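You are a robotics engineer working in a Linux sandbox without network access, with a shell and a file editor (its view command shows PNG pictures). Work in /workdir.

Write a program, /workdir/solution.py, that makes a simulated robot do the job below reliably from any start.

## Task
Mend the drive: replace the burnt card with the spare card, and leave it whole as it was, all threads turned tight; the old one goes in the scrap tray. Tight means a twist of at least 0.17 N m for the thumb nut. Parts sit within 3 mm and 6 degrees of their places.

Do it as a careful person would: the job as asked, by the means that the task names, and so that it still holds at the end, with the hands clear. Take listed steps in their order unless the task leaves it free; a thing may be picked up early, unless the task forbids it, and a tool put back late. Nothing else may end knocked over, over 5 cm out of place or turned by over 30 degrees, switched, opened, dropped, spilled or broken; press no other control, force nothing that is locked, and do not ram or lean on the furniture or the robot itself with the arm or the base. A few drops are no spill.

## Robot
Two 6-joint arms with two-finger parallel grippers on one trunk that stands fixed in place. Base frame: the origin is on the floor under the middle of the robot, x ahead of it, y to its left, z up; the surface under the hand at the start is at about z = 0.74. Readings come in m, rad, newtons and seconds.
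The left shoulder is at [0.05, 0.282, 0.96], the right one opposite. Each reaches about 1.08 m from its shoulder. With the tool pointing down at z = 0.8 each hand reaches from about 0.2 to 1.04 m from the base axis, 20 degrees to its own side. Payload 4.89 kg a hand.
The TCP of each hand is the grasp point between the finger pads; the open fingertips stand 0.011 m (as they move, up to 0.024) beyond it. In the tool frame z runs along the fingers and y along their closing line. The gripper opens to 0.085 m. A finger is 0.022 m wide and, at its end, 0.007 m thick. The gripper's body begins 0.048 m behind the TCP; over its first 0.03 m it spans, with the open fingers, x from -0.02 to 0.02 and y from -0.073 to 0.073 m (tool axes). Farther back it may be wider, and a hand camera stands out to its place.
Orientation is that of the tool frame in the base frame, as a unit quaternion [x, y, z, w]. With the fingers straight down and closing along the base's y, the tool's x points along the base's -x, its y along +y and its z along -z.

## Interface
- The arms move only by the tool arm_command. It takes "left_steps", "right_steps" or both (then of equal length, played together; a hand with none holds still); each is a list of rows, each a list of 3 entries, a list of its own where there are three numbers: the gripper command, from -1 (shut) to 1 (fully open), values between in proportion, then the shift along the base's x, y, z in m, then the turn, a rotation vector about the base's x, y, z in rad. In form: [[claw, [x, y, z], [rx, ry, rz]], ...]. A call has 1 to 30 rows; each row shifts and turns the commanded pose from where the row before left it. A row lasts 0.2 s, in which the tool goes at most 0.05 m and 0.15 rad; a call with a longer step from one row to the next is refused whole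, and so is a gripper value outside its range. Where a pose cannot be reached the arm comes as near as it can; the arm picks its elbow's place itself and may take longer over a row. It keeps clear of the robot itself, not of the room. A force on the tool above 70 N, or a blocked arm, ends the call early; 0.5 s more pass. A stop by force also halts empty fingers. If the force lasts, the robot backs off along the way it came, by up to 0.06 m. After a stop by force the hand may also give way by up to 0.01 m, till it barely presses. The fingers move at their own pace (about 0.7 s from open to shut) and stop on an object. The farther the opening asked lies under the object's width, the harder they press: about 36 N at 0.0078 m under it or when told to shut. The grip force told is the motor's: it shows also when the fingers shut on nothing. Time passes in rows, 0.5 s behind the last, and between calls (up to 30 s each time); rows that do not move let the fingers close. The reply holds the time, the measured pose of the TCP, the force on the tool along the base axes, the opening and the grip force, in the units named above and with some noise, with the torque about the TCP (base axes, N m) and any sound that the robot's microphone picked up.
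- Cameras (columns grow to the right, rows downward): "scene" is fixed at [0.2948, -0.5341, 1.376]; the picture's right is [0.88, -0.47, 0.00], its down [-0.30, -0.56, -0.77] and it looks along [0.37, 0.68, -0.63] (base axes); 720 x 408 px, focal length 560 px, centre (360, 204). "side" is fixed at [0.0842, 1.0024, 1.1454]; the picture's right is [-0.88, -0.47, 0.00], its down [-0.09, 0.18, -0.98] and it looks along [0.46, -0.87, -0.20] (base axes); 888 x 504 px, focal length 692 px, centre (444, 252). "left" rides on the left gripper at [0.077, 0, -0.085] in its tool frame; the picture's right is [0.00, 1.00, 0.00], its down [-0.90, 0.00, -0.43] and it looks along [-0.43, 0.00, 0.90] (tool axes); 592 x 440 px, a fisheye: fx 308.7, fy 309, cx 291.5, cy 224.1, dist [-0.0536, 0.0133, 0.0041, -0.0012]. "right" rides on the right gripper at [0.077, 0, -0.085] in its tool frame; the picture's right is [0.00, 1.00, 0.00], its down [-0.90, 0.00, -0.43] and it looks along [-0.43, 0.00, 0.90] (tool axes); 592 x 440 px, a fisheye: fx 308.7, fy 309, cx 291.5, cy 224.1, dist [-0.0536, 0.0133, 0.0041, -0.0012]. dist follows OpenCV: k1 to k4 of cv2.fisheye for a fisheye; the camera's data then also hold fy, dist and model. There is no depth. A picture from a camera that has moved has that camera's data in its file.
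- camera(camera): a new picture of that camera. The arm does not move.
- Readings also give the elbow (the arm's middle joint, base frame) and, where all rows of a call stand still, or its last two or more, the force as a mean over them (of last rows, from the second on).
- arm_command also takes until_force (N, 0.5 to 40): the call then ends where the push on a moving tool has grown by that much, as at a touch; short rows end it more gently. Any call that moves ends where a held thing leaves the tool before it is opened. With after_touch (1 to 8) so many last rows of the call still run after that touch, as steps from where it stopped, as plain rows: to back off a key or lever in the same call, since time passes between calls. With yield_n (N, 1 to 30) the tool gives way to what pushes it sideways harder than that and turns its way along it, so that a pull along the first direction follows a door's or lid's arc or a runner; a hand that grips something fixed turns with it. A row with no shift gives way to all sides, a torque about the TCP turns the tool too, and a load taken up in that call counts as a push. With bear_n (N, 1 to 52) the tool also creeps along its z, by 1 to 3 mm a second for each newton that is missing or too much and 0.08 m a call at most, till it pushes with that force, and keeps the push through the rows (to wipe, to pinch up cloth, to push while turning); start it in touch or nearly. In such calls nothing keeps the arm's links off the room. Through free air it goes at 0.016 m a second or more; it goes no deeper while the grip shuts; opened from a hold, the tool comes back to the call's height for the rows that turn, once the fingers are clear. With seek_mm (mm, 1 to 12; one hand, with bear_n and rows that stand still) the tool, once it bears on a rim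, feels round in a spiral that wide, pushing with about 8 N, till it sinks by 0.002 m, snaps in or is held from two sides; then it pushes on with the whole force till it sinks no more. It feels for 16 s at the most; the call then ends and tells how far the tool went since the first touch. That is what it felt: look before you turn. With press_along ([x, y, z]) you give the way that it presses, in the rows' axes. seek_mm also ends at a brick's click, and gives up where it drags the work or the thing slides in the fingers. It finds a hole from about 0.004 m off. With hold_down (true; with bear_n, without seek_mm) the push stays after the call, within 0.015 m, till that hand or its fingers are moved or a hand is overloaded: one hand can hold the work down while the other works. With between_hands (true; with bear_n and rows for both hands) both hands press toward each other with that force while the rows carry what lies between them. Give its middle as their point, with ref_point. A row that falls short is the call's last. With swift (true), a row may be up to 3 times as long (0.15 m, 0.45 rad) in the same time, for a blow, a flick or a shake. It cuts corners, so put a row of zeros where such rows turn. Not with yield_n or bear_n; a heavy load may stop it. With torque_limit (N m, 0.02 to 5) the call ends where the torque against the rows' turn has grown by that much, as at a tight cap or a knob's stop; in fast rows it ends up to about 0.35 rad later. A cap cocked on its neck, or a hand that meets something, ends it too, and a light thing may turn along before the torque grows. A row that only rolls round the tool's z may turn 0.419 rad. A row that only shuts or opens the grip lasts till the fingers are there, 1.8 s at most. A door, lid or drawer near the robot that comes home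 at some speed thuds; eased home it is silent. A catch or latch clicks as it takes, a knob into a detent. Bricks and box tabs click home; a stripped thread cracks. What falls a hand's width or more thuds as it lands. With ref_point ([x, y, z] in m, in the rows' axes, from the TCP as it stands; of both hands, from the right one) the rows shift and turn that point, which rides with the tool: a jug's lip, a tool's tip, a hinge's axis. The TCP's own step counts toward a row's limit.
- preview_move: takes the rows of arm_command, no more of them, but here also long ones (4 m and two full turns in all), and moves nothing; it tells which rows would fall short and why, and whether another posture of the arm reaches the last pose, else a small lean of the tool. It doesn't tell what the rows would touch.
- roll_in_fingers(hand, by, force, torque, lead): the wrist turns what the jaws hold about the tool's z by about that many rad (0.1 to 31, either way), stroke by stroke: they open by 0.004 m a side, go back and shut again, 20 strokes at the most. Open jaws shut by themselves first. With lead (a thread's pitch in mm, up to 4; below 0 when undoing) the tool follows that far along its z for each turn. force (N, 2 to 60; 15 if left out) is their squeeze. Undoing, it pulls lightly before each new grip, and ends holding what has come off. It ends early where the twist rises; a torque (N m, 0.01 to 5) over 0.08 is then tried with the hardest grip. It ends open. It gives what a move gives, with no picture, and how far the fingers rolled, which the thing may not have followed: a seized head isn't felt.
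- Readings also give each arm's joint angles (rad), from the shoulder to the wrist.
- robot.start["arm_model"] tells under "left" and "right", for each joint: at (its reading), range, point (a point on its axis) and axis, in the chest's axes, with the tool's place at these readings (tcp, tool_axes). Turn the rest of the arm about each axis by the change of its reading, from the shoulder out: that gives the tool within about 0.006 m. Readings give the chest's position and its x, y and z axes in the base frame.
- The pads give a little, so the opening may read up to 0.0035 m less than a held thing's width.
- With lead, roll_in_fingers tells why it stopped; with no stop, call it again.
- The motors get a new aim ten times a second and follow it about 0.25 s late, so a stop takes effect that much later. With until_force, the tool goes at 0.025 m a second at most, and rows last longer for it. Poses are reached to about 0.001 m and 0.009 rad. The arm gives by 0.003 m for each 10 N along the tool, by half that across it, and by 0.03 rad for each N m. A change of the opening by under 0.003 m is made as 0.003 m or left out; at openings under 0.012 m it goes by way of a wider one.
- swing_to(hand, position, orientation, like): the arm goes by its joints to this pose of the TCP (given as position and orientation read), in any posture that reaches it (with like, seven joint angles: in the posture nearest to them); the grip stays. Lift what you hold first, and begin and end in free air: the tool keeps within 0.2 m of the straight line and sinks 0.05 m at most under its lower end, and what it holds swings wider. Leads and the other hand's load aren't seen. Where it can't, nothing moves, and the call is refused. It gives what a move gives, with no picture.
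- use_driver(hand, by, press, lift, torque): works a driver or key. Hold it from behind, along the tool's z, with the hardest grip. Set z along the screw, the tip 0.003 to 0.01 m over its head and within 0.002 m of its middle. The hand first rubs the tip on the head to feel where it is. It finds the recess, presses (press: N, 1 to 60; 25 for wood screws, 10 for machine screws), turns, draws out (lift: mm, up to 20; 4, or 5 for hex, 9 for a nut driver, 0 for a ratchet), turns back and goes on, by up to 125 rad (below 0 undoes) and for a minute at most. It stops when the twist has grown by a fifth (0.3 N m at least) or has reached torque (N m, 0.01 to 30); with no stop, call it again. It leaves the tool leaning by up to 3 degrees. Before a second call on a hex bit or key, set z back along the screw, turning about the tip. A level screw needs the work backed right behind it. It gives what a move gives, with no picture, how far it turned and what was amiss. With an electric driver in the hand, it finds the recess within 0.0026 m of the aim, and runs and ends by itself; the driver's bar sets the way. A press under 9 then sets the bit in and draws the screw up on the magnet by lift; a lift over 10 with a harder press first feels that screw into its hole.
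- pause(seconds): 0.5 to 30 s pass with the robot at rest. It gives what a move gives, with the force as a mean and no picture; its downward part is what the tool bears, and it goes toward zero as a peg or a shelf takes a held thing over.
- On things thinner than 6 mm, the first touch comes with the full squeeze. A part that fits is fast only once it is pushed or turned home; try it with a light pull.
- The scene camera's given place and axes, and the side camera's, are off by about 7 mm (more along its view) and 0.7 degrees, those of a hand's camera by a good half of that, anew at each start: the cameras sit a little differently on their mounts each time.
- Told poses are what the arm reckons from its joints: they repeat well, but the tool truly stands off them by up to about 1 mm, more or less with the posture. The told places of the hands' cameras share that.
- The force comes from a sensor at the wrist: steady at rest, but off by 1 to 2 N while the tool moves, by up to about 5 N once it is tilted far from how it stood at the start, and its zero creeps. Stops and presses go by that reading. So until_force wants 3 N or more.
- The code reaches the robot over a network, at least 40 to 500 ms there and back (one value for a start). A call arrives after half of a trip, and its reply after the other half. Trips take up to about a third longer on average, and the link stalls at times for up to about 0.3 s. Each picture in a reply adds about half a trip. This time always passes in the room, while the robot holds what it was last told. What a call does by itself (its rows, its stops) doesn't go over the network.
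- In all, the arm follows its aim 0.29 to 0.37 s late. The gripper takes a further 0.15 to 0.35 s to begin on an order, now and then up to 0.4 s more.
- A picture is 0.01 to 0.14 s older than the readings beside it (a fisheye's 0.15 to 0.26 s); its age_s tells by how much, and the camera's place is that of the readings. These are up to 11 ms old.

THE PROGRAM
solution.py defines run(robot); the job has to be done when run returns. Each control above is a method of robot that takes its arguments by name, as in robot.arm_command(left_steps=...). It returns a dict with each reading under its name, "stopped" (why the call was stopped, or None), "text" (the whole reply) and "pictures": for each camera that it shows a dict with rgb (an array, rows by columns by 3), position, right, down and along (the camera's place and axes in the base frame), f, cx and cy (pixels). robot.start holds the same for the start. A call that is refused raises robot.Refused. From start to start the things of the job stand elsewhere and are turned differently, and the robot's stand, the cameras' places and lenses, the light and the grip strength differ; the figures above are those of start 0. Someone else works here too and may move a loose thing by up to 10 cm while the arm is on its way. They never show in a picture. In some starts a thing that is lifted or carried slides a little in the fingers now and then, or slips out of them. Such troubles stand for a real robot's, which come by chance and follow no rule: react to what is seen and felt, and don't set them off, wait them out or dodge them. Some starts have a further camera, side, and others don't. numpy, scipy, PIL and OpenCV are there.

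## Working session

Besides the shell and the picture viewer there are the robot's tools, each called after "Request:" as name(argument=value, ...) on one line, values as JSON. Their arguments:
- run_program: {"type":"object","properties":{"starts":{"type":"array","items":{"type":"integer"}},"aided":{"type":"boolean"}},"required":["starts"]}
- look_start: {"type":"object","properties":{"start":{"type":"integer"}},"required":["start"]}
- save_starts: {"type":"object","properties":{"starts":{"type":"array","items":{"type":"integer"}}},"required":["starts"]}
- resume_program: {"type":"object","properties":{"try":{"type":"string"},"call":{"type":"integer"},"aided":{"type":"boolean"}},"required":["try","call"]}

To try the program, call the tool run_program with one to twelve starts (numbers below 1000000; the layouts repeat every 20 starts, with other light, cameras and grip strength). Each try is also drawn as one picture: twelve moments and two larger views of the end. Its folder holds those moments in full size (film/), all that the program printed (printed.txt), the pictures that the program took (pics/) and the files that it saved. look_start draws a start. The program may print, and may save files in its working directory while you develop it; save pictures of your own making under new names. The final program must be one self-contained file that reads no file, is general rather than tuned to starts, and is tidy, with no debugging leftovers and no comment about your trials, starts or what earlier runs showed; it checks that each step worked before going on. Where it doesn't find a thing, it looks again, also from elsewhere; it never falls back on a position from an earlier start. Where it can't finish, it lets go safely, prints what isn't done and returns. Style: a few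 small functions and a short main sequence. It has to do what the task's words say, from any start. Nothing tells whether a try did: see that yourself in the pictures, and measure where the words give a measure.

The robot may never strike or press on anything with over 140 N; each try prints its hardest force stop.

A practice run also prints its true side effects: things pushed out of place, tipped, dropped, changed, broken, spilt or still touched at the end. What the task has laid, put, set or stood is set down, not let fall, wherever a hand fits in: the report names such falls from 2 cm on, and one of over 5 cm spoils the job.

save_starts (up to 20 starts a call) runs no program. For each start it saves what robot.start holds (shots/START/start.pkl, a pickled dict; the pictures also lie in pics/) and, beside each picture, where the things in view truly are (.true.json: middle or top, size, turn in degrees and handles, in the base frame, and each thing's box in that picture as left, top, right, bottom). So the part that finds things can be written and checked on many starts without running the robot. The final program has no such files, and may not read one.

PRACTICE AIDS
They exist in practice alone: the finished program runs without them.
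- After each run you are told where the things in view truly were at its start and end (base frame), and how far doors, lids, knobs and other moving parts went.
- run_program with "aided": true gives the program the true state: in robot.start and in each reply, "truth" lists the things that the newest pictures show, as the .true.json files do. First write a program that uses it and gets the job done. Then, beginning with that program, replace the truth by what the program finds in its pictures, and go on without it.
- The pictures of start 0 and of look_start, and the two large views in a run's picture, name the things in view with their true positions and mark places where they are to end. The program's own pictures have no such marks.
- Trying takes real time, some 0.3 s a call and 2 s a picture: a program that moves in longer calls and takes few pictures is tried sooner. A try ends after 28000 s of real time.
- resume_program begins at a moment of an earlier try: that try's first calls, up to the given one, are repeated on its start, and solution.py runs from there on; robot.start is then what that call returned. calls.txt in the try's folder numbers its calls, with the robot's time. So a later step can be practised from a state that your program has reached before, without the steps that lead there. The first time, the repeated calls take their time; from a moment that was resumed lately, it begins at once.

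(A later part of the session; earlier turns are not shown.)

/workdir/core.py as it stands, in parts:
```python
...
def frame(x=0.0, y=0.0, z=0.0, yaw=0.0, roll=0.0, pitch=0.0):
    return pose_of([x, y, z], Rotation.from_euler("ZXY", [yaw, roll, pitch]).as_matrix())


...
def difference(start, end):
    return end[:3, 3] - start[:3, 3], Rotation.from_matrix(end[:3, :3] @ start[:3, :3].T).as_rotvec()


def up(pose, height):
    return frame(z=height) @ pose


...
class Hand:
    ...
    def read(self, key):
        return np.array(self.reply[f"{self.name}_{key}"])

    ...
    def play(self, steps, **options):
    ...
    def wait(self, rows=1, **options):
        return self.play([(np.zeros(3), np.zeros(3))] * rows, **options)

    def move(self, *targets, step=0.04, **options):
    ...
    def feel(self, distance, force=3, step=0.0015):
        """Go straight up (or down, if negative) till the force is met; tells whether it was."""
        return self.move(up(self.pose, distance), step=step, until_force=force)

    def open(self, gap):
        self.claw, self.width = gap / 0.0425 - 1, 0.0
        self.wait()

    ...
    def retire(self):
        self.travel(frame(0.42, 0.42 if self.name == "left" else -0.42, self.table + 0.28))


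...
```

Request:
run_program(starts=[0,13], aided=true)

```text
start 0: the program ran to its end; ended at 484 s after 337 calls; force stops 0; side effects: drive card is still touched; picture: runs/011_start0/film.png
truly, at the start (base frame, m): fan cover middle [0.609, 0.0, 0.82], turned -90.0 degrees; red card middle [0.604, 0.069, 0.78], turned -90.0 degrees; red card middle [0.604, 0.023, 0.78], turned -90.0 degrees; red card middle [0.604, -0.023, 0.78], turned -90.0 degrees; spare card middle [0.689, -0.154, 0.77], turned -103.0 degrees; thumb nut middle [0.609, 0.11, 0.82], turned -90.0 degrees; thumb nut middle [0.609, -0.11, 0.82], turned -90.0 degrees; burnt card middle [0.604, -0.069, 0.78], turned -90.0 degrees; scrap tray top [0.695, 0.143, 0.744], turned 94.0 degrees; scrap tray middle [0.695, 0.143, 0.754], turned 94.0 degrees; card holder middle [0.694, -0.155, 0.751], turned -103.0 degrees; leaflet middle [0.925, 0.055, 0.873], turned -88.0 degrees
truly, at the end (base frame, m): fan cover middle [0.439, 0.001, 0.753], turned -90.0 degrees; red card middle [0.604, 0.069, 0.78], turned -90.0 degrees; red card middle [0.604, 0.023, 0.78], turned -90.0 degrees; red card middle [0.604, -0.023, 0.78], turned -90.0 degrees; spare card middle [0.604, -0.07, 0.93], turned -90.0 degrees; thumb nut middle [0.509, 0.109, 0.746], turned -67.0 degrees; thumb nut middle [0.509, -0.109, 0.746], turned -65.0 degrees; burnt card middle [0.696, 0.146, 0.75], turned 180.0 degrees; scrap tray top [0.695, 0.143, 0.744], turned 94.0 degrees; card holder middle [0.694, -0.155, 0.751], turned -102.0 degrees; scrap tray middle [0.695, 0.143, 0.754], turned 94.0 degrees; leaflet middle [0.925, 0.055, 0.873], turned -88.0 degrees
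Not done: Failed('the spare card does not go in') 478.1

start 13: the program ran to its end; ended at 948 s after 616 calls; force stops 0; side effects: none; picture: runs/011_start13/film.png
truly, at the start (base frame, m): fan cover middle [0.609, 0.05, 0.82], turned -90.0 degrees; red card middle [0.604, 0.119, 0.78], turned -90.0 degrees; red card middle [0.604, 0.073, 0.78], turned -90.0 degrees; red card middle [0.604, 0.027, 0.78], turned -90.0 degrees; spare card middle [0.575, -0.145, 0.77], turned -72.0 degrees; thumb nut middle [0.609, 0.16, 0.82], turned -90.0 degrees; thumb nut middle [0.609, -0.06, 0.82], turned -90.0 degrees; burnt card middle [0.604, -0.019, 0.78], turned -90.0 degrees; scrap tray top [0.706, -0.016, 0.744], turned 177.0 degrees; card holder middle [0.581, -0.144, 0.751], turned -72.0 degrees; scrap tray middle [0.706, -0.016, 0.754], turned 177.0 degrees
truly, at the end (base frame, m): fan cover middle [0.609, 0.05, 0.82], turned -90.0 degrees; red card middle [0.604, 0.119, 0.78], turned -90.0 degrees; red card middle [0.604, 0.073, 0.78], turned -90.0 degrees; red card middle [0.604, 0.027, 0.78], turned -90.0 degrees; spare card middle [0.603, -0.019, 0.78], turned -90.0 degrees; thumb nut middle [0.609, 0.16, 0.82], turned -85.0 degrees; thumb nut middle [0.609, -0.06, 0.82], turned -85.0 degrees; burnt card middle [0.707, -0.009, 0.75], turned 170.0 degrees; scrap tray top [0.706, -0.016, 0.744], turned 177.0 degrees; card holder middle [0.579, -0.144, 0.751], turned -72.0 degrees
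done 947.8
```

```bash
cd /workdir; cut -c1-330 runs/011_start13/log.txt; tail -22 runs/011_start0/log.txt | cut -c1-600
```

```text
6 look 00_l_mend 
9 look 01_l_calibrate 
14 look 02_l_calibrate 
18 look 03_l_calibrate 
23 look 04_l_calibrate 
27 look 05_l_calibrate 
27 calibrated left [-2.2  2.8 -0.3 -2.4  0.5  1.9  3.5 -3.1 -0.4] 0.81
35 touch -0.2 [ 0.5 -0.2  0.2]
44 look 06_r_mend 
47 look 07_r_calibrate 
51 look 08_r_calibrate 
56 look 09_r_calibrate 
60 look 10_r_calibrate 
65 look 11_r_calibrate 
65 calibrated right [-2.1  2.9  0.9  1.5  1.6  1.9 -1.3  4.6 -6.7] 0.79
72 touch 0.6 [0.2 0.  1.1]
77 look 12_r_choose_spot 
84 look 13_r_take 
213 nut off after 38.699999999999996
218 look 14_r_park ('thumb nut', [0.3, 0.9, -19.9], 1)
221 parked thumb nut -0.0005 [0.4 0.4 1. ]
226 look 15_r_park 
231 look 16_r_choose_spot 
238 look 17_r_take 
364 nut off after 38.699999999999996
369 look 18_r_park ('thumb nut', [0.1, 0.9, -20.6], 0)
372 parked thumb nut -0.0001 [0.1 0.6 1.1]
377 look 19_r_park 
382 look 20_r_choose_spot 
389 look 21_r_take 
395 look 22_r_mend ('fan cover', [-0.9, -0.1, -18.8], 0)
401 look 23_r_park ('fan cover', [-0.9, -0.4, -18.7], 0)
405 parked fan cover -0.0003 [0.3 0.6 0.6]
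410 look 24_r_park 
418 look 25_l_scrap 
422 look 26_l_scrap 
428 look 27_l_take 
438 look 28_l_scrap ('burnt card', [0.2, 0.8, -20.1], 1)
440 heard pop
445 look 29_l_scrap ('burnt card', [-0.5, 0.1, -20.0], 0)
449 look 30_l_scrap ('burnt card', [-0.8, 0.1, -19.8], 28)
452 in tray -0.0012 [ 0.7 -0.5  0. ]
460 look 31_l_scrap 
468 look 32_r_mend 
475 look 33_r_fetch 
478 look 34_r_fetch 
482 look 35_r_take 
488 look 36_r_fetch ('spare card', [-0.3, 0.6, -20.2], 0)
490 look 37_r_fetch ('spare card', [-0.6, 0.5, -20.4], 0)
494 look 38_r_insert ('spare card', [-1.0, 1.1, -20.2], 0)
498 insert spare card 5.5 [-0.6  0.4 -0.3] [-0.03  0.02  0.05]
508 heard snap
508 SEEK 0.9 stopped in row 3 (right hand): it sank and bears again, or is held from two sides; the commanded pose is now the measured one ol went since the first touch: [-0.0005, 0.0011, -0.0042]
chest position: [0.0, -0.0, 0.96]
chest axes: [[1.0, -0.0001, 0.0], [0.0001, 1.0, 0.0], [0.0, 0.0, 1.0]]
heard: snap
stopped in row 3 (right hand): it sank and bears again, or is held from two sides; the commanded pose is now the measured one
511 pushed 0.1 [-0.2  0.5  0.6] None
512 look 39_r_insert ('spare card', [0.0, 0.4, -20.8], 1)
516 look 40_r_mend 
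522 card top -0.9 [-0.6 -2.2 11. ] None
530 look 41_r_fetch 
533 look 42_r_fetch 
537 look 43_r_take 
544 look 44_r_fetch ('fan cover', [-0.2, 0.2, -18.9], 0)
546 look 45_r_fetch ('fan cover', [0.2, -0.7, -19.6], 0)
550 look 46_r_insert ('fan cover', [0.0, 0.0, -19.6], 0)
560 insert fan cover 0.9 [-0.2  0.4  0.3] [-0.11  0.02  0.02]
561 look 47_r_insert ('fan cover', [-0.1, 0.2, -19.5], 0)
567 look 48_r_fetch 
570 look 49_r_fetch 
575 look 50_r_take 
584 look 51_r_fetch ('thumb nut', [-0.4, -0.1, -19.8], 1)
586 look 52_r_fetch ('thumb nut', [-0.6, -0.0, -20.8], 1)
590 look 53_r_insert ('thumb nut', [0.1, -0.2, -20.1], 2)
597 insert thumb nut 14.9 [-0.6  0.2  0.3] [0.01 0.02 0.03]
616 SEEK 3.4 None 5, 0.0, 1.642, 2.21, 1.58, 0.333]
right_elbow: [0.2691, -0.329, 1.319]
right joints allow a turn about the tool's z of: [2.618, -3.316]
the right tool went since the first touch: [-0.0008, 0.0, -0.0015]
chest position: [0.0, -0.0, 0.96]
chest axes: [[1.0, 0.0, 0.0], [0.0, 1.0, 0.0], [0.0, 0.0, 1.0]]
617 look 54_r_insert ('thumb nut', [0.3, 0.2, -18.7], 0)
619 stroke 2.2 2.8 [8.1 2.5 3.2] [ 0.12 -0.16  0.05] False
635 stroke 6.5 4.2 [ 1.   4.2 -0.1] [0.11 0.05 0.02] False
650 stroke 10.8 3.0 [-0.2  0.2  0.7] [ 0.02 -0.06  0.06] False
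665 stroke 15.1 2.7 [0.  0.3 0.6] [-0.02 -0.02  0.03] False
680 stroke 19.4 2.8 [-0.7  0.   0.2] [-0.05 -0.03  0.02] False
693 stroke 23.7 2.0 [-1.7  3.2 -0.1] [-0.03 -0.07  0.03] False
708 stroke 28.0 0.9 [0.9 3.6 0. ] [ 0.09 -0.11  0.04] False
723 stroke 32.3 0.4 [-3.7 -1.4  0.3] [-0.06 -0.23  0.04] False
738 stroke 36.6 0.5 [0.4 0.4 0.3] [-0.04  0.    0.02] False
750 stroke 38.0 0.3 [0.9 1.8 0.7] [-0.03  0.06 -0.18] True
762 tight True 0.01 [ 0.02 -0.14 -0.21] -0.23471871836706448
771 look 55_r_fetch 
774 look 56_r_fetch 
779 look 57_r_take 
788 look 58_r_fetch ('thumb nut', [0.2, 0.1, -20.3], 0)
790 look 59_r_fetch ('thumb nut', [0.0, 0.1, -20.3], 0)
794 look 60_r_insert ('thumb nut', [0.1, -0.1, -20.8], 0)
802 insert thumb nut 5.4 [0.  0.2 0.5] [-0.02  0.03  0.02]
803 look 61_r_insert ('thumb nut', [0.2, -0.1, -20.7], 0)
805 stroke 2.1 5.1 [ 3.   2.  -0.3] [-0.01 -0.04  0.02] False
820 stroke 6.5 4.6 [1.1 4.7 0.7] [ 0.05 -0.2   0.03] False
835 stroke 10.8 3.0 [-0.4 -0.3  0.2] [ 0.03 -0.06  0.03] False
849 stroke 15.0 2.6 [-2.8 -2.2  0.5] [-0.04 -0.03  0.03] False
861 stroke 19.3 1.6 [-0.2 -0.3  0.3] [ 0.04 -0.06  0.04] False
876 stroke 23.6 1.8 [-1.2  2.3  0.2] [-0.05 -0.05  0.04] False
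887 stroke 28.0 1.4 [ 0.4 -0.1  0.4] [0.   0.04 0.03] False
897 stroke 32.3 1.0 [0.4 0.1 0.8] [0.02 0.09 0.02] False
912 stroke 36.5 -0.2 [0.1 0.2 0.4] [-0.09 -0.11  0.04] False
925 stroke 37.9 -0.1 [-0.1  1.8  0.4] [-0.18  0.03 -0.12] True
936 tight True 0.0 [ 0.15 -0.06 -0.2 ] -0.05209128439874666
944 look 62_r_mend 
459 look 36_r_fetch ('spare card', [0.4, -0.4, -19.2], 0)
461 look 37_r_fetch ('spare card', [0.4, 0.7, -19.1], 0)
464 look 38_r_insert ('spare card', [0.8, 0.6, -19.8], 0)
471 insert spare card 5.6 [1.1 0.8 0.1] [-0.02 -0.1   0.11]
478 SEEK 3.5 stopped in row 3 (right hand): it sank and bears again, or is held from two sides; the commanded pose is now the measured one ool went since the first touch: [0.0003, -0.0014, -0.0018]
chest position: [-0.0001, -0.0, 0.96]
chest axes: [[1.0, -0.0001, 0.0], [0.0001, 1.0, -0.0001], [0.0, 0.0001, 1.0]]
stopped in row 3 (right hand): it sank and bears again, or is held from two sides; the commanded pose is now the measured one
478 Traceback (most recent call last):
  File "solution.py", line 543, in run
    mend(left, right); print('done', STATE['t'])
    ~~~~^^^^^^^^^^^^^
  File "solution.py", line 457, in mend
    insert(right, CARD, drive @ frame(0, slot, 0.0147), 0.0045, 0.0035, 14)
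    ~~~~~~^^^^^^^^^^^^^^^^^^^^^^^^^^^^^^^^^^^^^^^^^^^^^^^^^^^^^^^^^^^^^^^^^
  File "solution.py", line 404, in insert
    raise Failed("the " + part.name + " does not go in")
<run_path>.Failed: the spare card does not go in

481 look 39_r_run 
484 look 40_r_run 
484 [{'name': 'fan cover', 'centre': [0.439, 0.001, 0.753], 'size': [0.244, 0.052, 0.027], 'yaw': -90.0, 'tilt': 0, 'foot_top_z': [0.74, 0.767]}, {'name': 'spare card', 'centre': [0.604, -0.07, 0.93], 'size': [0.04, 0.012, 0.052], 'yaw': -90.0, 'tilt': 1, 'foot_top_z': [0.904, 0.956]}, {'name': 'thumb nut', 'centre': [0.509, 0.109, 0.746], 'size': [0.024, 0.024, 0.013], 'yaw': -67.0, 'tilt': 0, 'foot_top_z': [0.74, 0.753]}, {'name': 'thumb nut', 'centre': [0.509, -0.109, 0.746], 'size': [0.024, 0.024, 0.013], 'yaw': -65.0, 'tilt': 0, 'foot_top_z': [0.74, 0.753]}, {'name': 'burnt card', 'centre
```

View /workdir/runs/011_start13/film.png

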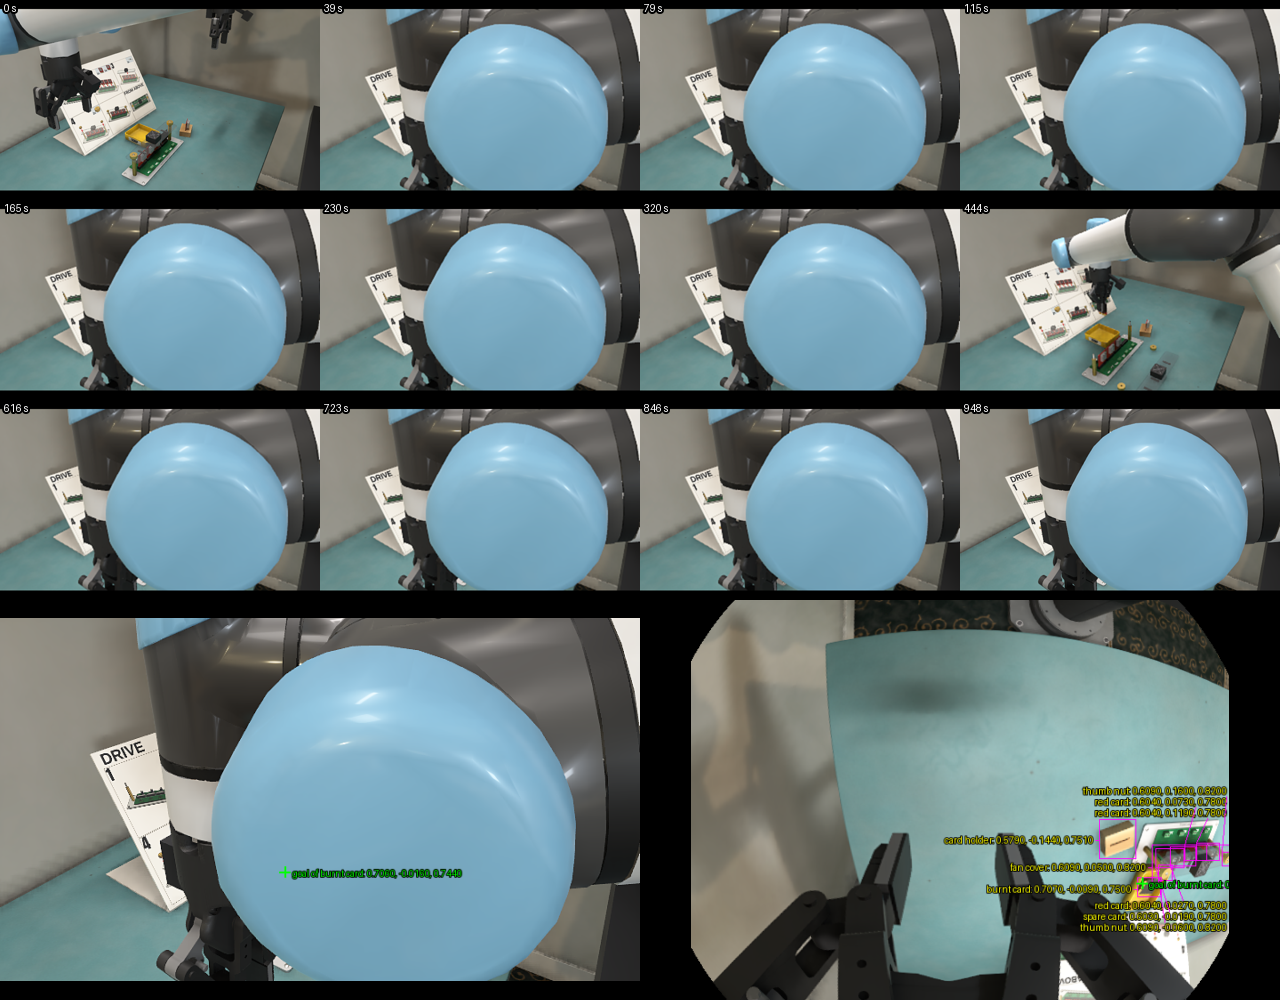

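```bash
cd /workdir && cat > exp.py <<'EOF'

np.set_printoptions(suppress=True, linewidth=200)
def note(*a): pass
def run(robot):
    h = Hand(robot, 'right'); l = Hand(robot, 'left'); l.retire()
    f = open('log.txt', 'w')
    def err(t):
        s, w = difference(h.pose, t); return ' '.join('%5.1f' % v for v in np.r_[s, w] * 1000)
    for mode in ('plain', 'still', 'wait'):
        for k, (x, y, yaw) in enumerate(((0.6, -0.11, -2.15), (0.6, 0.11, 0), (0.6, -0.07, 1.57))):
            t = frame(x, y, 0.90, yaw)
            h.move(frame(0.5, -0.1, 0.95)); h.move(up(t, 0.03)); print(mode, k, file=f)
            for i in range(6):
                if mode == 'plain': h.move(t)
                elif mode == 'still':
                    s, w = difference(h.pose, t); n = 1
                    h.play([(s, w), (0 * s, 0 * s), (0 * s, 0 * s)])
                else:
                    h.move(t) if i == 0 else h.wait()
                print('  ', err(t), h.reply['time'], file=f)
            h.feel(-0.01); print('   down', err(up(t, -0.01)), file=f)
EOF
cat core.py exp.py > solution.py
```

```text
(no output)
```

Request:
run_program(starts=[13,0], aided=true)

```text
start 13: the program ran to its end; ended at 141 s after 82 calls; force stops 0; side effects: none; picture: runs/012_start13/film.png
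truly, at the start (base frame, m): fan cover middle [0.609, 0.05, 0.82], turned -90.0 degrees; red card middle [0.604, 0.119, 0.78], turned -90.0 degrees; red card middle [0.604, 0.073, 0.78], turned -90.0 degrees; red card middle [0.604, 0.027, 0.78], turned -90.0 degrees; spare card middle [0.575, -0.145, 0.77], turned -72.0 degrees; thumb nut middle [0.609, 0.16, 0.82], turned -90.0 degrees; thumb nut middle [0.609, -0.06, 0.82], turned -90.0 degrees; burnt card middle [0.604, -0.019, 0.78], turned -90.0 degrees; scrap tray top [0.706, -0.016, 0.744], turned 177.0 degrees; card holder middle [0.581, -0.144, 0.751], turned -72.0 degrees; scrap tray middle [0.706, -0.016, 0.754], turned 177.0 degrees
truly, at the end (base frame, m): fan cover middle [0.609, 0.05, 0.82], turned -90.0 degrees; red card middle [0.604, 0.119, 0.78], turned -90.0 degrees; red card middle [0.604, 0.073, 0.78], turned -90.0 degrees; red card middle [0.604, 0.027, 0.78], turned -90.0 degrees; spare card middle [0.575, -0.145, 0.77], turned -72.0 degrees; thumb nut middle [0.609, 0.16, 0.82], turned -90.0 degrees; thumb nut middle [0.609, -0.06, 0.82], turned -90.0 degrees; burnt card middle [0.604, -0.019, 0.78], turned -90.0 degrees; scrap tray top [0.706, -0.016, 0.744], turned 177.0 degrees; card holder middle [0.581, -0.144, 0.751], turned -72.0 degrees; scrap tray middle [0.706, -0.016, 0.754], turned 177.0 degrees; leaflet middle [0.895, -0.036, 0.873], turned -94.0 degrees

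start 0: the program ran to its end; ended at 136 s after 82 calls; force stops 0; side effects: none; picture: runs/012_start0/film.png
truly, at the start (base frame, m): fan cover middle [0.609, 0.0, 0.82], turned -90.0 degrees; red card middle [0.604, 0.069, 0.78], turned -90.0 degrees; red card middle [0.604, 0.023, 0.78], turned -90.0 degrees; red card middle [0.604, -0.023, 0.78], turned -90.0 degrees; spare card middle [0.689, -0.154, 0.77], turned -103.0 degrees; thumb nut middle [0.609, 0.11, 0.82], turned -90.0 degrees; thumb nut middle [0.609, -0.11, 0.82], turned -90.0 degrees; burnt card middle [0.604, -0.069, 0.78], turned -90.0 degrees; scrap tray top [0.695, 0.143, 0.744], turned 94.0 degrees; scrap tray middle [0.695, 0.143, 0.754], turned 94.0 degrees; card holder middle [0.694, -0.155, 0.751], turned -103.0 degrees; leaflet middle [0.925, 0.055, 0.873], turned -88.0 degrees
truly, at the end (base frame, m): fan cover middle [0.609, 0.0, 0.82], turned -90.0 degrees; red card middle [0.604, 0.069, 0.78], turned -90.0 degrees; red card middle [0.604, 0.023, 0.78], turned -90.0 degrees; red card middle [0.604, -0.023, 0.78], turned -90.0 degrees; spare card middle [0.689, -0.154, 0.77], turned -103.0 degrees; thumb nut middle [0.609, 0.11, 0.82], turned -90.0 degrees; thumb nut middle [0.609, -0.11, 0.82], turned -90.0 degrees; burnt card middle [0.604, -0.069, 0.78], turned -90.0 degrees; scrap tray top [0.695, 0.143, 0.744], turned 94.0 degrees; card holder middle [0.694, -0.155, 0.751], turned -103.0 degrees; scrap tray middle [0.695, 0.143, 0.754], turned 94.0 degrees; leaflet middle [0.925, 0.055, 0.873], turned -88.0 degrees
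```

```bash
cd /workdir && paste runs/012_start13/log.txt runs/012_start0/log.txt
```

```text
plain 0	plain 0
     0.2   0.3   0.0  -4.5  -0.1  -0.1 9.5	     0.6   0.1  -0.2  -1.1   6.2   6.1 9.2
     0.2   0.3   0.4  -5.4   1.6  -0.1 10.5	    -0.1  -0.2   0.3   1.9  -3.5  -2.8 10.1
    -0.7  -0.1   0.2   7.2  -0.7  -0.1 11.5	     0.0  -0.2   0.3   1.9  -3.5  -2.8 11.1
     1.0  -0.7  -0.4  -5.4   1.6  -0.1 12.6	     0.5   0.1  -0.5  -0.3   8.9  -2.8 12.0
    -0.2   0.8   0.1  -0.7  -7.2  -0.1 13.6	    -0.8   0.5   0.3  -5.4   1.6   6.1 13.0
    -0.4  -0.5  -0.3   3.4   6.4  -0.1 14.6	     0.2  -0.2   0.3   1.9  -3.5  -2.8 13.9
   down  -0.4  -0.5  -0.5   3.4   6.4  -0.1	   down   0.2   0.0  -0.3   1.9  -3.5  -2.8
plain 1	plain 1
    -0.6   0.6  -1.0  -4.0   4.0   0.0 23.9	    -0.5   0.0  -0.4   4.0  -2.0   2.0 23.1
    -0.1  -0.3   0.4  -4.0   4.0   0.0 24.9	    -0.3   0.4   0.3  -6.0   4.0   0.0 24.0
     0.7   0.2   0.3   0.0  -4.0   0.0 26.0	     0.7  -0.4   0.3   4.0  -2.0   0.0 25.0
     0.0  -0.3   0.4   0.0  -4.0   0.0 27.1	    -0.2   0.0  -0.3   2.0  -2.0   0.0 25.9
    -0.4   0.5  -0.8   2.0   8.0   0.0 28.3	    -0.2   0.0  -0.5  -4.0   4.0   0.0 26.9
    -0.1  -0.4   0.3   0.0  -8.0   0.0 29.3	    -0.3   0.0   0.8   2.0  -2.0   2.0 27.8
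   down  -0.3  -0.5   0.1   0.0  -8.0   0.0	   down  -0.1   0.2   0.5   2.0  -2.0   2.0
plain 2	plain 2
    -0.6  -0.4  -0.3   0.0   0.0  -2.2 38.0	    -0.4  -0.3  -0.5   0.0   2.8  -0.8 36.4
     0.5   0.0  -0.1   0.0   2.8  -2.2 39.0	     0.1  -0.1  -0.1   0.0   5.7  -0.8 37.4
     0.5   0.0  -0.1   0.0   0.0  -2.2 40.1	    -0.1  -0.1  -0.1  -4.2  -4.2  -0.8 38.3
    -1.0   0.2   0.0   0.0   0.0   6.3 41.1	    -0.1  -0.1   0.0   4.2  -7.1  -0.8 39.3
     0.4   0.0   0.0   0.0   0.0  -2.2 42.1	     0.1  -0.1  -0.2   0.0   5.7  -0.8 40.2
     0.4   0.0   0.1   0.0   0.0  -2.2 43.1	     0.0  -0.1  -0.1   0.0   5.7  -0.8 41.2
   down  -0.6  -0.4   0.0   0.0   0.0  -2.2	   down   0.3   0.5   0.9   0.0   5.7  -0.8
still 0	still 0
     0.8  -0.1   0.1   3.5   1.9   3.4 54.1	     0.1  -0.1   0.6  -1.1   6.2   1.7 51.8
    -0.4   0.5   0.3  -3.0   9.8  -5.5 55.6	    -0.2  -0.1  -0.4  -1.6  -5.4  -5.5 53.1
    -0.2  -0.3   0.1   2.0  -8.0  -0.1 57.0	    -0.2  -0.2   0.5   4.3   4.6   4.4 54.5
     0.1   0.3  -0.6  -2.7   0.8  -0.1 58.4	     0.7   0.2  -0.3   0.1  -4.5  -5.5 55.8
     0.1   0.3  -0.6  -2.7   0.8  -0.1 59.9	    -0.3   0.0  -0.3  -4.6   4.3   1.7 57.1
    -0.6  -0.4   0.6   4.3   4.6  -0.1 61.3	    -0.1   0.0   0.9   4.5   0.1   1.7 58.5
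   down  -0.4  -0.2   0.4   4.3   4.6  -0.1	   down   0.1   0.1   0.3   4.5   0.1   1.7
still 1	still 1
    -0.5  -0.4  -0.6  -4.0   2.0   4.0 71.3	    -0.1  -1.2   0.4   2.0  -4.0   4.0 69.7
    -0.4  -0.5   0.4  -4.0   2.0   4.0 72.8	    -0.2   0.2  -0.3   0.0   6.0  -4.0 71.0
     0.0   0.7  -0.6   2.0  -6.0  -6.0 74.3	     0.6  -0.4   0.6  -4.0   0.0   6.0 72.3
     0.2  -0.3   0.4   4.0   2.0   2.0 75.7	    -0.2   0.1  -0.4   4.0  -6.0  -4.0 73.7
     0.2  -0.3   0.4   4.0   2.0   2.0 77.2	     0.0   0.1   0.0   0.0   6.0  -4.0 75.0
    -0.2   0.9  -0.6  -4.0  -4.0   2.0 78.6	    -0.1   0.1   0.1  -4.0   0.0   6.0 76.4
   down  -0.4   0.9  -1.0  -4.0  -4.0   2.0	   down  -0.1   0.2   0.1  -4.0   0.0   6.0
still 2	still 2
     0.0  -0.5  -0.4   2.8  -0.0  -2.2 87.5	     0.4   0.0  -0.7   4.2   1.4   7.7 85.2
    -0.4   0.4  -0.6   4.2   1.4  -2.2 89.0	     0.6  -0.3   0.4   4.2   1.4  -0.8 86.5
     0.0  -0.3   0.7   2.8  -0.0  -2.2 90.4	    -0.4   0.2   0.2  -8.5  -2.8  -0.8 87.9
     0.8   0.1   0.3  -4.2  -4.2   6.3 91.8	    -0.4   0.3  -1.0   4.2   1.4  -0.8 89.2
    -0.5   0.3  -0.6  -1.4   9.9  -3.6 93.2	     0.7  -0.2   0.2   4.2   1.4  -0.8 90.6
     0.2  -0.6   0.7  -1.4  -1.4   2.0 94.7	    -0.6   0.5   0.1  -9.9  -1.4  -0.8 91.9
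   down  -0.1  -0.4   0.4  -1.4  -1.4   2.0	   down  -0.8   0.3   0.2  -9.9  -1.4  -0.8
wait 0	wait 0
     0.6   0.1   0.0  -4.6   4.3  -0.1 105.2	     0.4   0.1  -0.3   0.0   0.0  -2.8 102.1
     0.6   0.0   0.0  -3.8   7.0   1.7 106.3	     0.6   0.2  -0.2   1.8   1.0  -2.8 103.1
     0.6   0.0   0.0  -3.8   7.0   1.7 107.3	     0.6   0.2  -0.2   1.8   1.0  -2.8 104.2
     0.6   0.0   0.0  -3.8   7.0   1.7 108.3	     0.6   0.2  -0.2   1.8   1.0  -2.8 105.1
     0.6   0.0   0.0  -3.8   7.0   1.7 109.5	     0.6   0.2  -0.2   1.8   1.0  -2.8 106.0
     0.6   0.0   0.0  -3.8   7.0   1.7 110.5	     0.6   0.2  -0.2   1.8   1.0  -2.8 107.0
   down   0.6  -0.1  -0.1  -4.6   4.3   1.7	   down   0.8   0.1  -0.5   1.8   1.0  -2.8
wait 1	wait 1
    -0.1  -0.5   0.0   0.0  -2.0   0.0 119.8	    -0.4   0.5  -0.3   0.0   4.0   6.0 116.1
     0.0  -0.4  -0.1   0.0  -2.0   0.0 120.8	    -0.4   0.4   0.2   0.0   4.0   6.0 117.0
     0.0  -0.4   0.0   0.0  -2.0   0.0 121.8	    -0.4   0.4   0.2   0.0   4.0   6.0 118.0
     0.0  -0.4   0.0   0.0  -2.0   0.0 122.9	    -0.4   0.4   0.2   0.0   4.0   6.0 118.9
     0.0  -0.4   0.0   0.0  -2.0   0.0 123.9	    -0.4   0.4   0.2   0.0   4.0   6.0 119.9
     0.0  -0.4   0.0   0.0  -2.0   0.0 125.0	    -0.4   0.4   0.2   0.0   4.0   6.0 120.8
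   down  -0.3  -0.5  -0.2   0.0  -2.0   0.0	   down  -0.2   0.5  -0.2   0.0   4.0   6.0
wait 2	wait 2
    -0.2   0.5  -0.1   2.8   2.8  -3.6 133.7	     0.5   0.4   0.2  -1.4   1.4   4.9 129.1
    -0.1   0.4  -0.1   2.8   5.7  -3.6 134.7	     0.5   0.4   0.2  -1.4   1.4   4.9 130.1
    -0.1   0.4  -0.1   2.8   5.7  -3.6 135.8	     0.5   0.4   0.2  -1.4   1.4   4.9 131.0
    -0.1   0.4  -0.1   2.8   5.7  -3.6 136.8	     0.5   0.4   0.2  -1.4   1.4   4.9 132.0
    -0.1   0.4  -0.1   2.8   5.7  -3.6 137.8	     0.5   0.4   0.2  -1.4   1.4   4.9 132.9
    -0.1   0.4  -0.1   2.8   5.7  -3.6 138.8	     0.5   0.4   0.2  -1.4   1.4   4.9 133.9
   down  -0.1   0.3  -0.4   2.8   5.7  -3.6	   down   0.5   0.4  -0.4  -1.4   1.4   4.9
```

```bash
cd /workdir && cat > exp.py <<'EOF'

np.set_printoptions(suppress=True, linewidth=200)
def note(*a): pass
def run(robot):
    h = Hand(robot, 'right'); l = Hand(robot, 'left'); l.retire()
    f = open('log.txt', 'w')
    t = frame(0.6, -0.07, 0.90, 1.57); h.move(t)
    cmd = np.zeros(6)
    for ax, d in ((0, 0.0002), (1, 0.0002), (2, 0.0002), (5, 0.002), (3, 0.002)):
        print('axis', ax, file=f)
        for sgn, n in ((1, 11), (-1, 11)):
            for i in range(n):
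                v = np.zeros(6); v[ax] = sgn * d; cmd += v
                h.play([(v[:3], v[3:])])
                s, w = difference(t, h.pose)
                print('%5.1f |' % (cmd[ax] * 1000), ' '.join('%5.1f' % v for v in np.r_[s, w] * 1000), h.read('joint angles'), file=f)
EOF
cat core.py exp.py > solution.py
```

```text
(no output)
```

Request:
run_program(starts=[13], aided=true)

```text
start 13: the program ran to its end; ended at 120 s after 112 calls; force stops 0; side effects: none; picture: runs/013_start13/film.png
truly, at the start (base frame, m): fan cover middle [0.609, 0.05, 0.82], turned -90.0 degrees; red card middle [0.604, 0.119, 0.78], turned -90.0 degrees; red card middle [0.604, 0.073, 0.78], turned -90.0 degrees; red card middle [0.604, 0.027, 0.78], turned -90.0 degrees; spare card middle [0.575, -0.145, 0.77], turned -72.0 degrees; thumb nut middle [0.609, 0.16, 0.82], turned -90.0 degrees; thumb nut middle [0.609, -0.06, 0.82], turned -90.0 degrees; burnt card middle [0.604, -0.019, 0.78], turned -90.0 degrees; scrap tray top [0.706, -0.016, 0.744], turned 177.0 degrees; card holder middle [0.581, -0.144, 0.751], turned -72.0 degrees; scrap tray middle [0.706, -0.016, 0.754], turned 177.0 degrees
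truly, at the end (base frame, m): fan cover middle [0.609, 0.05, 0.82], turned -90.0 degrees; red card middle [0.604, 0.119, 0.78], turned -90.0 degrees; red card middle [0.604, 0.073, 0.78], turned -90.0 degrees; red card middle [0.604, 0.027, 0.78], turned -90.0 degrees; spare card middle [0.575, -0.145, 0.77], turned -72.0 degrees; thumb nut middle [0.609, 0.16, 0.82], turned -90.0 degrees; thumb nut middle [0.609, -0.06, 0.82], turned -90.0 degrees; burnt card middle [0.604, -0.019, 0.78], turned -90.0 degrees; scrap tray top [0.706, -0.016, 0.744], turned 177.0 degrees; card holder middle [0.581, -0.144, 0.751], turned -72.0 degrees; scrap tray middle [0.706, -0.016, 0.754], turned 177.0 degrees; leaflet middle [0.895, -0.036, 0.873], turned -94.0 degrees
```

```bash
cd /workdir && cut -c1-105 runs/013_start13/log.txt
```

```text
axis 0
  0.2 |  -0.6   0.0  -0.2  -4.2   1.4   0.8 [ 0.367  0.466  0.     1.632  2.094  1.573 -1.204]
  0.4 |  -0.7   0.0  -0.2  -4.2   1.4   0.8 [ 0.367  0.466  0.     1.632  2.094  1.573 -1.204]
  0.6 |   0.1   0.5  -0.2  -4.2   1.4   0.8 [ 0.367  0.469  0.     1.628  2.094  1.573 -1.204]
  0.8 |   0.1   0.5  -0.1  -4.2   1.4   0.8 [ 0.367  0.468  0.     1.628  2.094  1.573 -1.204]
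  1.0 |   0.1   0.4  -0.1  -4.2   1.4   0.8 [ 0.367  0.468  0.     1.628  2.094  1.573 -1.204]
  1.2 |   0.1   0.4  -0.1  -4.2   1.4   0.8 [ 0.367  0.468  0.     1.628  2.094  1.573 -1.204]
  1.4 |   0.7  -0.1  -0.2  -4.2   1.4   0.8 [ 0.365  0.468  0.     1.628  2.094  1.573 -1.206]
  1.6 |   0.7  -0.1  -0.2  -4.2   1.4   0.8 [ 0.365  0.468  0.     1.628  2.094  1.573 -1.206]
  1.8 |   1.4   0.2  -0.2  -4.2   1.4   0.8 [ 0.367  0.471  0.     1.625  2.093  1.573 -1.204]
  2.0 |   1.4   0.2  -0.2  -4.2   1.4   0.8 [ 0.365  0.471  0.     1.625  2.093  1.573 -1.204]
  2.2 |   1.4   0.2  -0.2  -4.2   1.4   0.8 [ 0.367  0.471  0.     1.625  2.093  1.573 -1.204]
  2.0 |   1.4   0.2  -0.2  -4.2   1.4   0.8 [ 0.365  0.471  0.     1.625  2.093  1.573 -1.204]
  1.8 |   1.4   0.2  -0.2  -4.2   1.4   0.8 [ 0.365  0.471  0.     1.625  2.093  1.573 -1.204]
  1.6 |   1.4   0.2  -0.2  -4.2   1.4   0.8 [ 0.365  0.471  0.     1.625  2.093  1.573 -1.204]
  1.4 |   1.4   0.2  -0.2  -4.2   1.4   0.8 [ 0.365  0.471  0.     1.625  2.093  1.573 -1.204]
  1.2 |   0.9  -0.5  -0.2  -4.2   1.4   0.8 [ 0.365  0.468  0.     1.628  2.094  1.573 -1.206]
  1.0 |   0.9  -0.4  -0.2  -4.2   1.4   0.8 [ 0.365  0.468  0.     1.628  2.094  1.573 -1.206]
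  0.8 |   0.3   0.4  -0.3  -4.2   1.4   0.8 [ 0.367  0.469  0.     1.628  2.094  1.573 -1.204]
  0.6 |   0.3   0.4  -0.2  -4.2   1.4   0.8 [ 0.367  0.468  0.     1.628  2.094  1.573 -1.204]
  0.4 |   0.3   0.4  -0.3  -4.2   1.4   0.8 [ 0.367  0.469  0.     1.628  2.094  1.573 -1.204]
  0.2 |   0.3   0.4  -0.2  -4.2   1.4   0.8 [ 0.367  0.469  0.     1.628  2.094  1.573 -1.204]
  0.0 |  -0.7  -0.1  -0.2  -4.2   1.4   0.8 [ 0.367  0.466  0.     1.632  2.096  1.573 -1.204]
axis 1
  0.2 |  -0.7  -0.1  -0.3  -4.2   1.4   0.8 [ 0.367  0.466  0.     1.632  2.094  1.573 -1.204]
  0.4 |  -0.7  -0.1  -0.2  -4.2   1.4   0.8 [ 0.367  0.466  0.     1.632  2.094  1.573 -1.204]
  0.6 |  -0.7   0.9  -0.3  -2.8   2.8   0.8 [ 0.368  0.468  0.     1.63   2.094  1.573 -1.203]
  0.8 |  -0.6   0.6  -0.1  -4.2   1.4   0.8 [ 0.368  0.468  0.     1.63   2.094  1.573 -1.203]
  1.0 |  -0.6   0.6  -0.1  -4.2   1.4   0.8 [ 0.368  0.468  0.     1.63   2.094  1.573 -1.203]
  1.2 |  -0.6   0.6  -0.1  -4.2   1.4   0.8 [ 0.368  0.468  0.     1.63   2.094  1.573 -1.203]
  1.4 |  -0.8   1.5  -0.1  -4.2   1.4   0.8 [ 0.37   0.468  0.     1.63   2.094  1.573 -1.201]
  1.6 |  -0.8   1.5  -0.1  -4.2   1.4   0.8 [ 0.37   0.468  0.     1.63   2.094  1.573 -1.201]
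  1.8 |  -0.8   1.5  -0.1  -4.2   1.4   0.8 [ 0.37   0.468  0.     1.63   2.094  1.573 -1.201]
  2.0 |   0.0   2.2  -0.1  -4.2   1.4   0.8 [ 0.37   0.469  0.     1.627  2.093  1.573 -1.201]
  2.2 |   0.1   2.2   0.0  -4.2   1.4   0.8 [ 0.37   0.469  0.     1.627  2.093  1.573 -1.201]
  2.0 |   0.1   2.2   0.0  -4.2   1.4   0.8 [ 0.37   0.469  0.     1.627  2.093  1.573 -1.201]
  1.8 |   0.1   2.2   0.0  -4.2   1.4   0.8 [ 0.37   0.469  0.     1.627  2.093  1.573 -1.201]
  1.6 |   0.1   2.2   0.0  -4.2   1.4   0.8 [ 0.37   0.469  0.     1.627  2.093  1.573 -1.201]
  1.4 |  -0.9   1.7  -0.1  -4.2   1.4   0.8 [ 0.368  0.468  0.     1.63   2.094  1.573 -1.201]
  1.2 |  -1.0   1.8  -0.2  -4.2   1.4   0.8 [ 0.37   0.468  0.     1.63   2.094  1.573 -1.201]
  1.0 |  -1.0   1.8  -0.2  -4.2   1.4   0.8 [ 0.37   0.468  0.     1.63   2.094  1.573 -1.201]
  0.8 |  -0.4   0.9  -0.2  -4.2   1.4   0.8 [ 0.368  0.468  0.     1.63   2.094  1.573 -1.203]
  0.6 |  -0.4   0.9  -0.3  -4.2   1.4   0.8 [ 0.368  0.468  0.     1.63   2.094  1.573 -1.203]
  0.4 |  -0.4   0.9  -0.2  -4.2   1.4   0.8 [ 0.368  0.468  0.     1.63   2.094  1.573 -1.203]
  0.2 |  -0.4   0.9  -0.3  -4.2   1.4   0.8 [ 0.368  0.468  0.     1.63   2.094  1.573 -1.203]
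  0.0 |  -0.4   0.9  -0.3  -4.2   1.4   0.8 [ 0.368  0.468  0.     1.63   2.094  1.573 -1.203]
axis 2
  0.2 |  -0.4   0.9  -0.2  -4.2   1.4   0.8 [ 0.368  0.468  0.     1.63   2.094  1.573 -1.203]
  0.4 |  -0.4   0.9  -0.2  -4.2   1.4   0.8 [ 0.368  0.468  0.     1.63   2.094  1.573 -1.203]
  0.6 |  -0.4   0.9  -0.2  -4.2   1.4   0.8 [ 0.368  0.468  0.     1.63   2.094  1.573 -1.203]
  0.8 |   0.0   0.8   0.8  -4.2   1.4   0.8 [ 0.368  0.466  0.     1.628  2.093  1.573 -1.203]
  1.0 |   0.0   0.8   0.7  -4.2   1.4   0.8 [ 0.368  0.466  0.     1.628  2.093  1.573 -1.203]
  1.2 |   0.0   0.8   0.7  -4.2   1.4   0.8 [ 0.368  0.466  0.     1.628  2.093  1.573 -1.203]
  1.4 |   0.0   0.8   0.7  -4.2   1.4   0.8 [ 0.368  0.466  0.     1.628  2.093  1.573 -1.203]
  1.6 |   0.0   0.8   0.7  -4.2   1.4   0.8 [ 0.368  0.466  0.     1.628  2.093  1.573 -1.203]
  1.8 |  -0.4   0.9   1.8  -4.2   1.4   0.8 [ 0.368  0.466  0.     1.628  2.089  1.573 -1.203]
  2.0 |  -0.4   0.9   1.8  -4.2   1.4   0.8 [ 0.368  0.466  0.     1.628  2.089  1.573 -1.203]
  2.2 |  -0.4   0.9   1.8  -4.2   1.4   0.8 [ 0.368  0.466  0.     1.628  2.089  1.573 -1.203]
  2.0 |  -0.4   0.9   1.8  -4.2   1.4   0.8 [ 0.368  0.466  0.     1.628  2.089  1.573 -1.203]
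  1.8 |  -0.4   0.9   1.8  -4.2   1.4   0.8 [ 0.368  0.466  0.     1.628  2.089  1.573 -1.203]
  1.6 |  -0.4   0.9   1.8  -4.2   1.4   0.8 [ 0.368  0.466  0.     1.628  2.089  1.573 -1.203]
  1.4 |  -0.4   0.9   1.8  -4.2   1.4   0.8 [ 0.368  0.466  0.     1.628  2.089  1.573 -1.203]
  1.2 |  -0.3   0.7   0.5  -4.2   1.4   0.8 [ 0.368  0.468  0.     1.628  2.093  1.573 -1.203]
  1.0 |  -0.3   0.7   0.6  -4.2   1.4   0.8 [ 0.368  0.466  0.     1.628  2.093  1.573 -1.203]
  0.8 |  -0.3   0.7   0.5  -4.2   1.4   0.8 [ 0.368  0.466  0.     1.628  2.093  1.573 -1.203]
  0.6 |  -0.3   0.7   0.5  -4.2   1.4   0.8 [ 0.368  0.466  0.     1.628  2.093  1.573 -1.203]
  0.4 |  -0.3   0.7   0.5  -4.2   1.4   0.8 [ 0.368  0.466  0.     1.628  2.093  1.573 -1.203]
  0.2 |  -0.4   0.7  -0.4  -4.2   1.4   0.8 [ 0.368  0.468  0.     1.63   2.094  1.573 -1.203]
  0.0 |  -0.4   0.7  -0.3  -4.2   1.4   0.8 [ 0.368  0.468  0.     1.63   2.094  1.573 -1.203]
axis 5
  2.0 |  -0.4   0.7  -0.4  -4.2   1.4   0.8 [ 0.368  0.468  0.     1.63   2.094  1.573 -1.203]
  4.0 |  -0.4   0.7  -0.4  -4.2   1.4   0.8 [ 0.368  0.468  0.     1.63   2.094  1.573 -1.203]
  6.0 |  -0.4   0.7  -0.4  -4.2   1.4   9.3 [ 0.368  0.468  0.     1.63   2.094  1.573 -1.211]
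  8.0 |  -0.4   0.7  -0.3  -4.2   1.4   9.3 [ 0.368  0.468  0.     1.63   2.094  1.573 -1.211]
 10.0 |  -0.4   0.6  -0.3  -4.2   1.4   9.3 [ 0.368  0.468  0.     1.63   2.094  1.573 -1.211]
 12.0 |  -0.4   0.7  -0.4  -4.2   1.4   9.3 [ 0.368  0.468  0.     1.63   2.094  1.573 -1.211]
 14.0 |  -0.4   0.7  -0.4  -4.2   1.4   9.3 [ 0.368  0.468  0.     1.63   2.094  1.573 -1.211]
 16.0 |  -0.4   0.7  -0.3  -4.2   1.4  17.8 [ 0.368  0.468  0.     1.63   2.094  1.573 -1.22 ]
 18.0 |  -0.4   0.7  -0.3  -4.2   1.4  17.8 [ 0.368  0.468  0.     1.63   2.094  1.573 -1.22 ]
 20.0 |  -0.4   0.7  -0.4  -4.2   1.4  17.8 [ 0.368  0.468  0.     1.63   2.094  1.573 -1.22 ]
 22.0 |  -0.4   0.6  -0.3  -4.2   1.4  17.8 [ 0.368  0.468  0.     1.63   2.094  1.573 -1.22 ]
 20.0 |  -0.4   0.7  -0.3  -4.2   1.4  17.8 [ 0.368  0.468  0.     1.63   2.094  1.573 -1.22 ]
 18.0 |  -0.4   0.7  -0.3  -4.2   1.4  17.8 [ 0.368  0.468  0.     1.63   2.094  1.573 -1.22 ]
 16.0 |  -0.4   0.7  -0.3  -4.2   1.4  17.8 [ 0.368  0.468  0.     1.63   2.094  1.573 -1.22 ]
 14.0 |  -0.4   0.6  -0.3  -4.2   1.4  17.8 [ 0.368  0.468  0.     1.63   2.094  1.573 -1.22 ]
 12.0 |  -0.4   0.7  -0.3  -4.2   1.4  17.8 [ 0.368  0.468  0.     1.63   2.094  1.573 -1.22 ]
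 10.0 |  -0.4   0.6  -0.4  -4.2   1.4   9.3 [ 0.368  0.468  0.     1.63   2.094  1.573 -1.211]
  8.0 |  -0.4   0.6  -0.4  -4.2   1.4   9.3 [ 0.368  0.468  0.     1.63   2.094  1.573 -1.211]
  6.0 |  -0.4   0.7  -0.4  -4.2   1.4   9.3 [ 0.368  0.468  0.     1.63   2.094  1.573 -1.211]
  4.0 |  -0.4   0.6  -0.3  -4.2   1.4   9.3 [ 0.368  0.468  0.     1.63   2.094  1.573 -1.211]
  2.0 |  -0.3   0.6  -0.3  -4.2   1.4   0.8 [ 0.368  0.468  0.     1.63   2.094  1.573 -1.203]
  0.0 |  -0.4   0.6  -0.4  -4.2   1.4   0.8 [ 0.368  0.468  0.     1.63   2.094  1.573 -1.203]
axis 3
  2.0 |  -0.4   0.6  -0.4  -4.2   1.4   0.8 [ 0.368  0.468  0.     1.63   2.094  1.573 -1.203]
  4.0 |  -0.4   0.6  -0.4  -4.2   1.4   0.8 [ 0.368  0.468  0.     1.63   2.094  1.573 -1.203]
  6.0 |  -0.4   0.5  -0.2   5.7  -0.0   0.8 [ 0.365  0.466  0.     1.635  2.101  1.566 -1.206]
  8.0 |  -0.4   0.6  -0.4   4.2   1.4   0.8 [ 0.365  0.466  0.     1.635  2.101  1.567 -1.206]
 10.0 |  -0.4   0.6  -0.3   4.2   1.4   0.8 [ 0.365  0.466  0.     1.635  2.101  1.567 -1.206]
 12.0 |  -0.4   0.6  -0.3   4.2   1.4   0.8 [ 0.365  0.466  0.     1.635  2.101  1.567 -1.206]
 14.0 |  -0.4   0.4  -0.2  12.7  -1.4   0.8 [ 0.361  0.463  0.     1.641  2.108  1.56  -1.208]
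 16.0 |  -0.4   0.5  -0.3  12.7  -1.4   0.8 [ 0.363  0.463  0.     1.639  2.108  1.56  -1.208]
 18.0 |  -0.4   0.5  -0.3  12.7  -1.4   0.8 [ 0.363  0.463  0.     1.639  2.108  1.56  -1.208]
 20.0 |  -0.4   0.4  -0.3  19.8   2.8   0.8 [ 0.36   0.463  0.     1.639  2.107  1.552 -1.211]
 22.0 |  -0.4   0.4  -0.3  19.8   2.8   0.8 [ 0.36   0.463  0.     1.639  2.107  1.552 -1.211]
 20.0 |  -0.4   0.4  -0.3  19.8   2.8   0.8 [ 0.36   0.463  0.     1.639  2.107  1.552 -1.211]
 18.0 |  -0.4   0.4  -0.3  19.8   2.8   0.8 [ 0.36   0.463  0.     1.639  2.107  1.552 -1.211]
 16.0 |  -0.4   0.5  -0.2  12.7  -1.4   0.8 [ 0.363  0.463  0.     1.639  2.108  1.56  -1.208]
 14.0 |  -0.4   0.5  -0.2  12.7  -1.4   0.8 [ 0.363  0.463  0.     1.639  2.108  1.56  -1.208]
 12.0 |  -0.4   0.5  -0.2  12.7  -1.4   0.8 [ 0.363  0.463  0.     1.639  2.108  1.56  -1.208]
 10.0 |  -0.4   0.5  -0.3  12.7  -1.4   0.8 [ 0.363  0.463  0.     1.639  2.108  1.56  -1.208]
  8.0 |  -0.4   0.5  -0.3  12.7  -1.4   0.8 [ 0.363  0.463  0.     1.639  2.108  1.56  -1.208]
  6.0 |  -0.4   0.5  -0.2  12.7  -1.4   0.8 [ 0.363  0.463  0.     1.639  2.108  1.56  -1.208]
  4.0 |  -0.4   0.6  -0.3   0.0   2.8   0.8 [ 0.367  0.468  0.     1.632  2.096  1.571 -1.204]
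  2.0 |  -0.4   0.6  -0.2   0.0   2.8   0.8 [ 0.367  0.468  0.     1.632  2.096  1.571 -1.204]
  0.0 |  -0.4   0.6  -0.2   0.0   2.8   0.8 [ 0.367  0.468  0.     1.632  2.096  1.571 -1.204]
```

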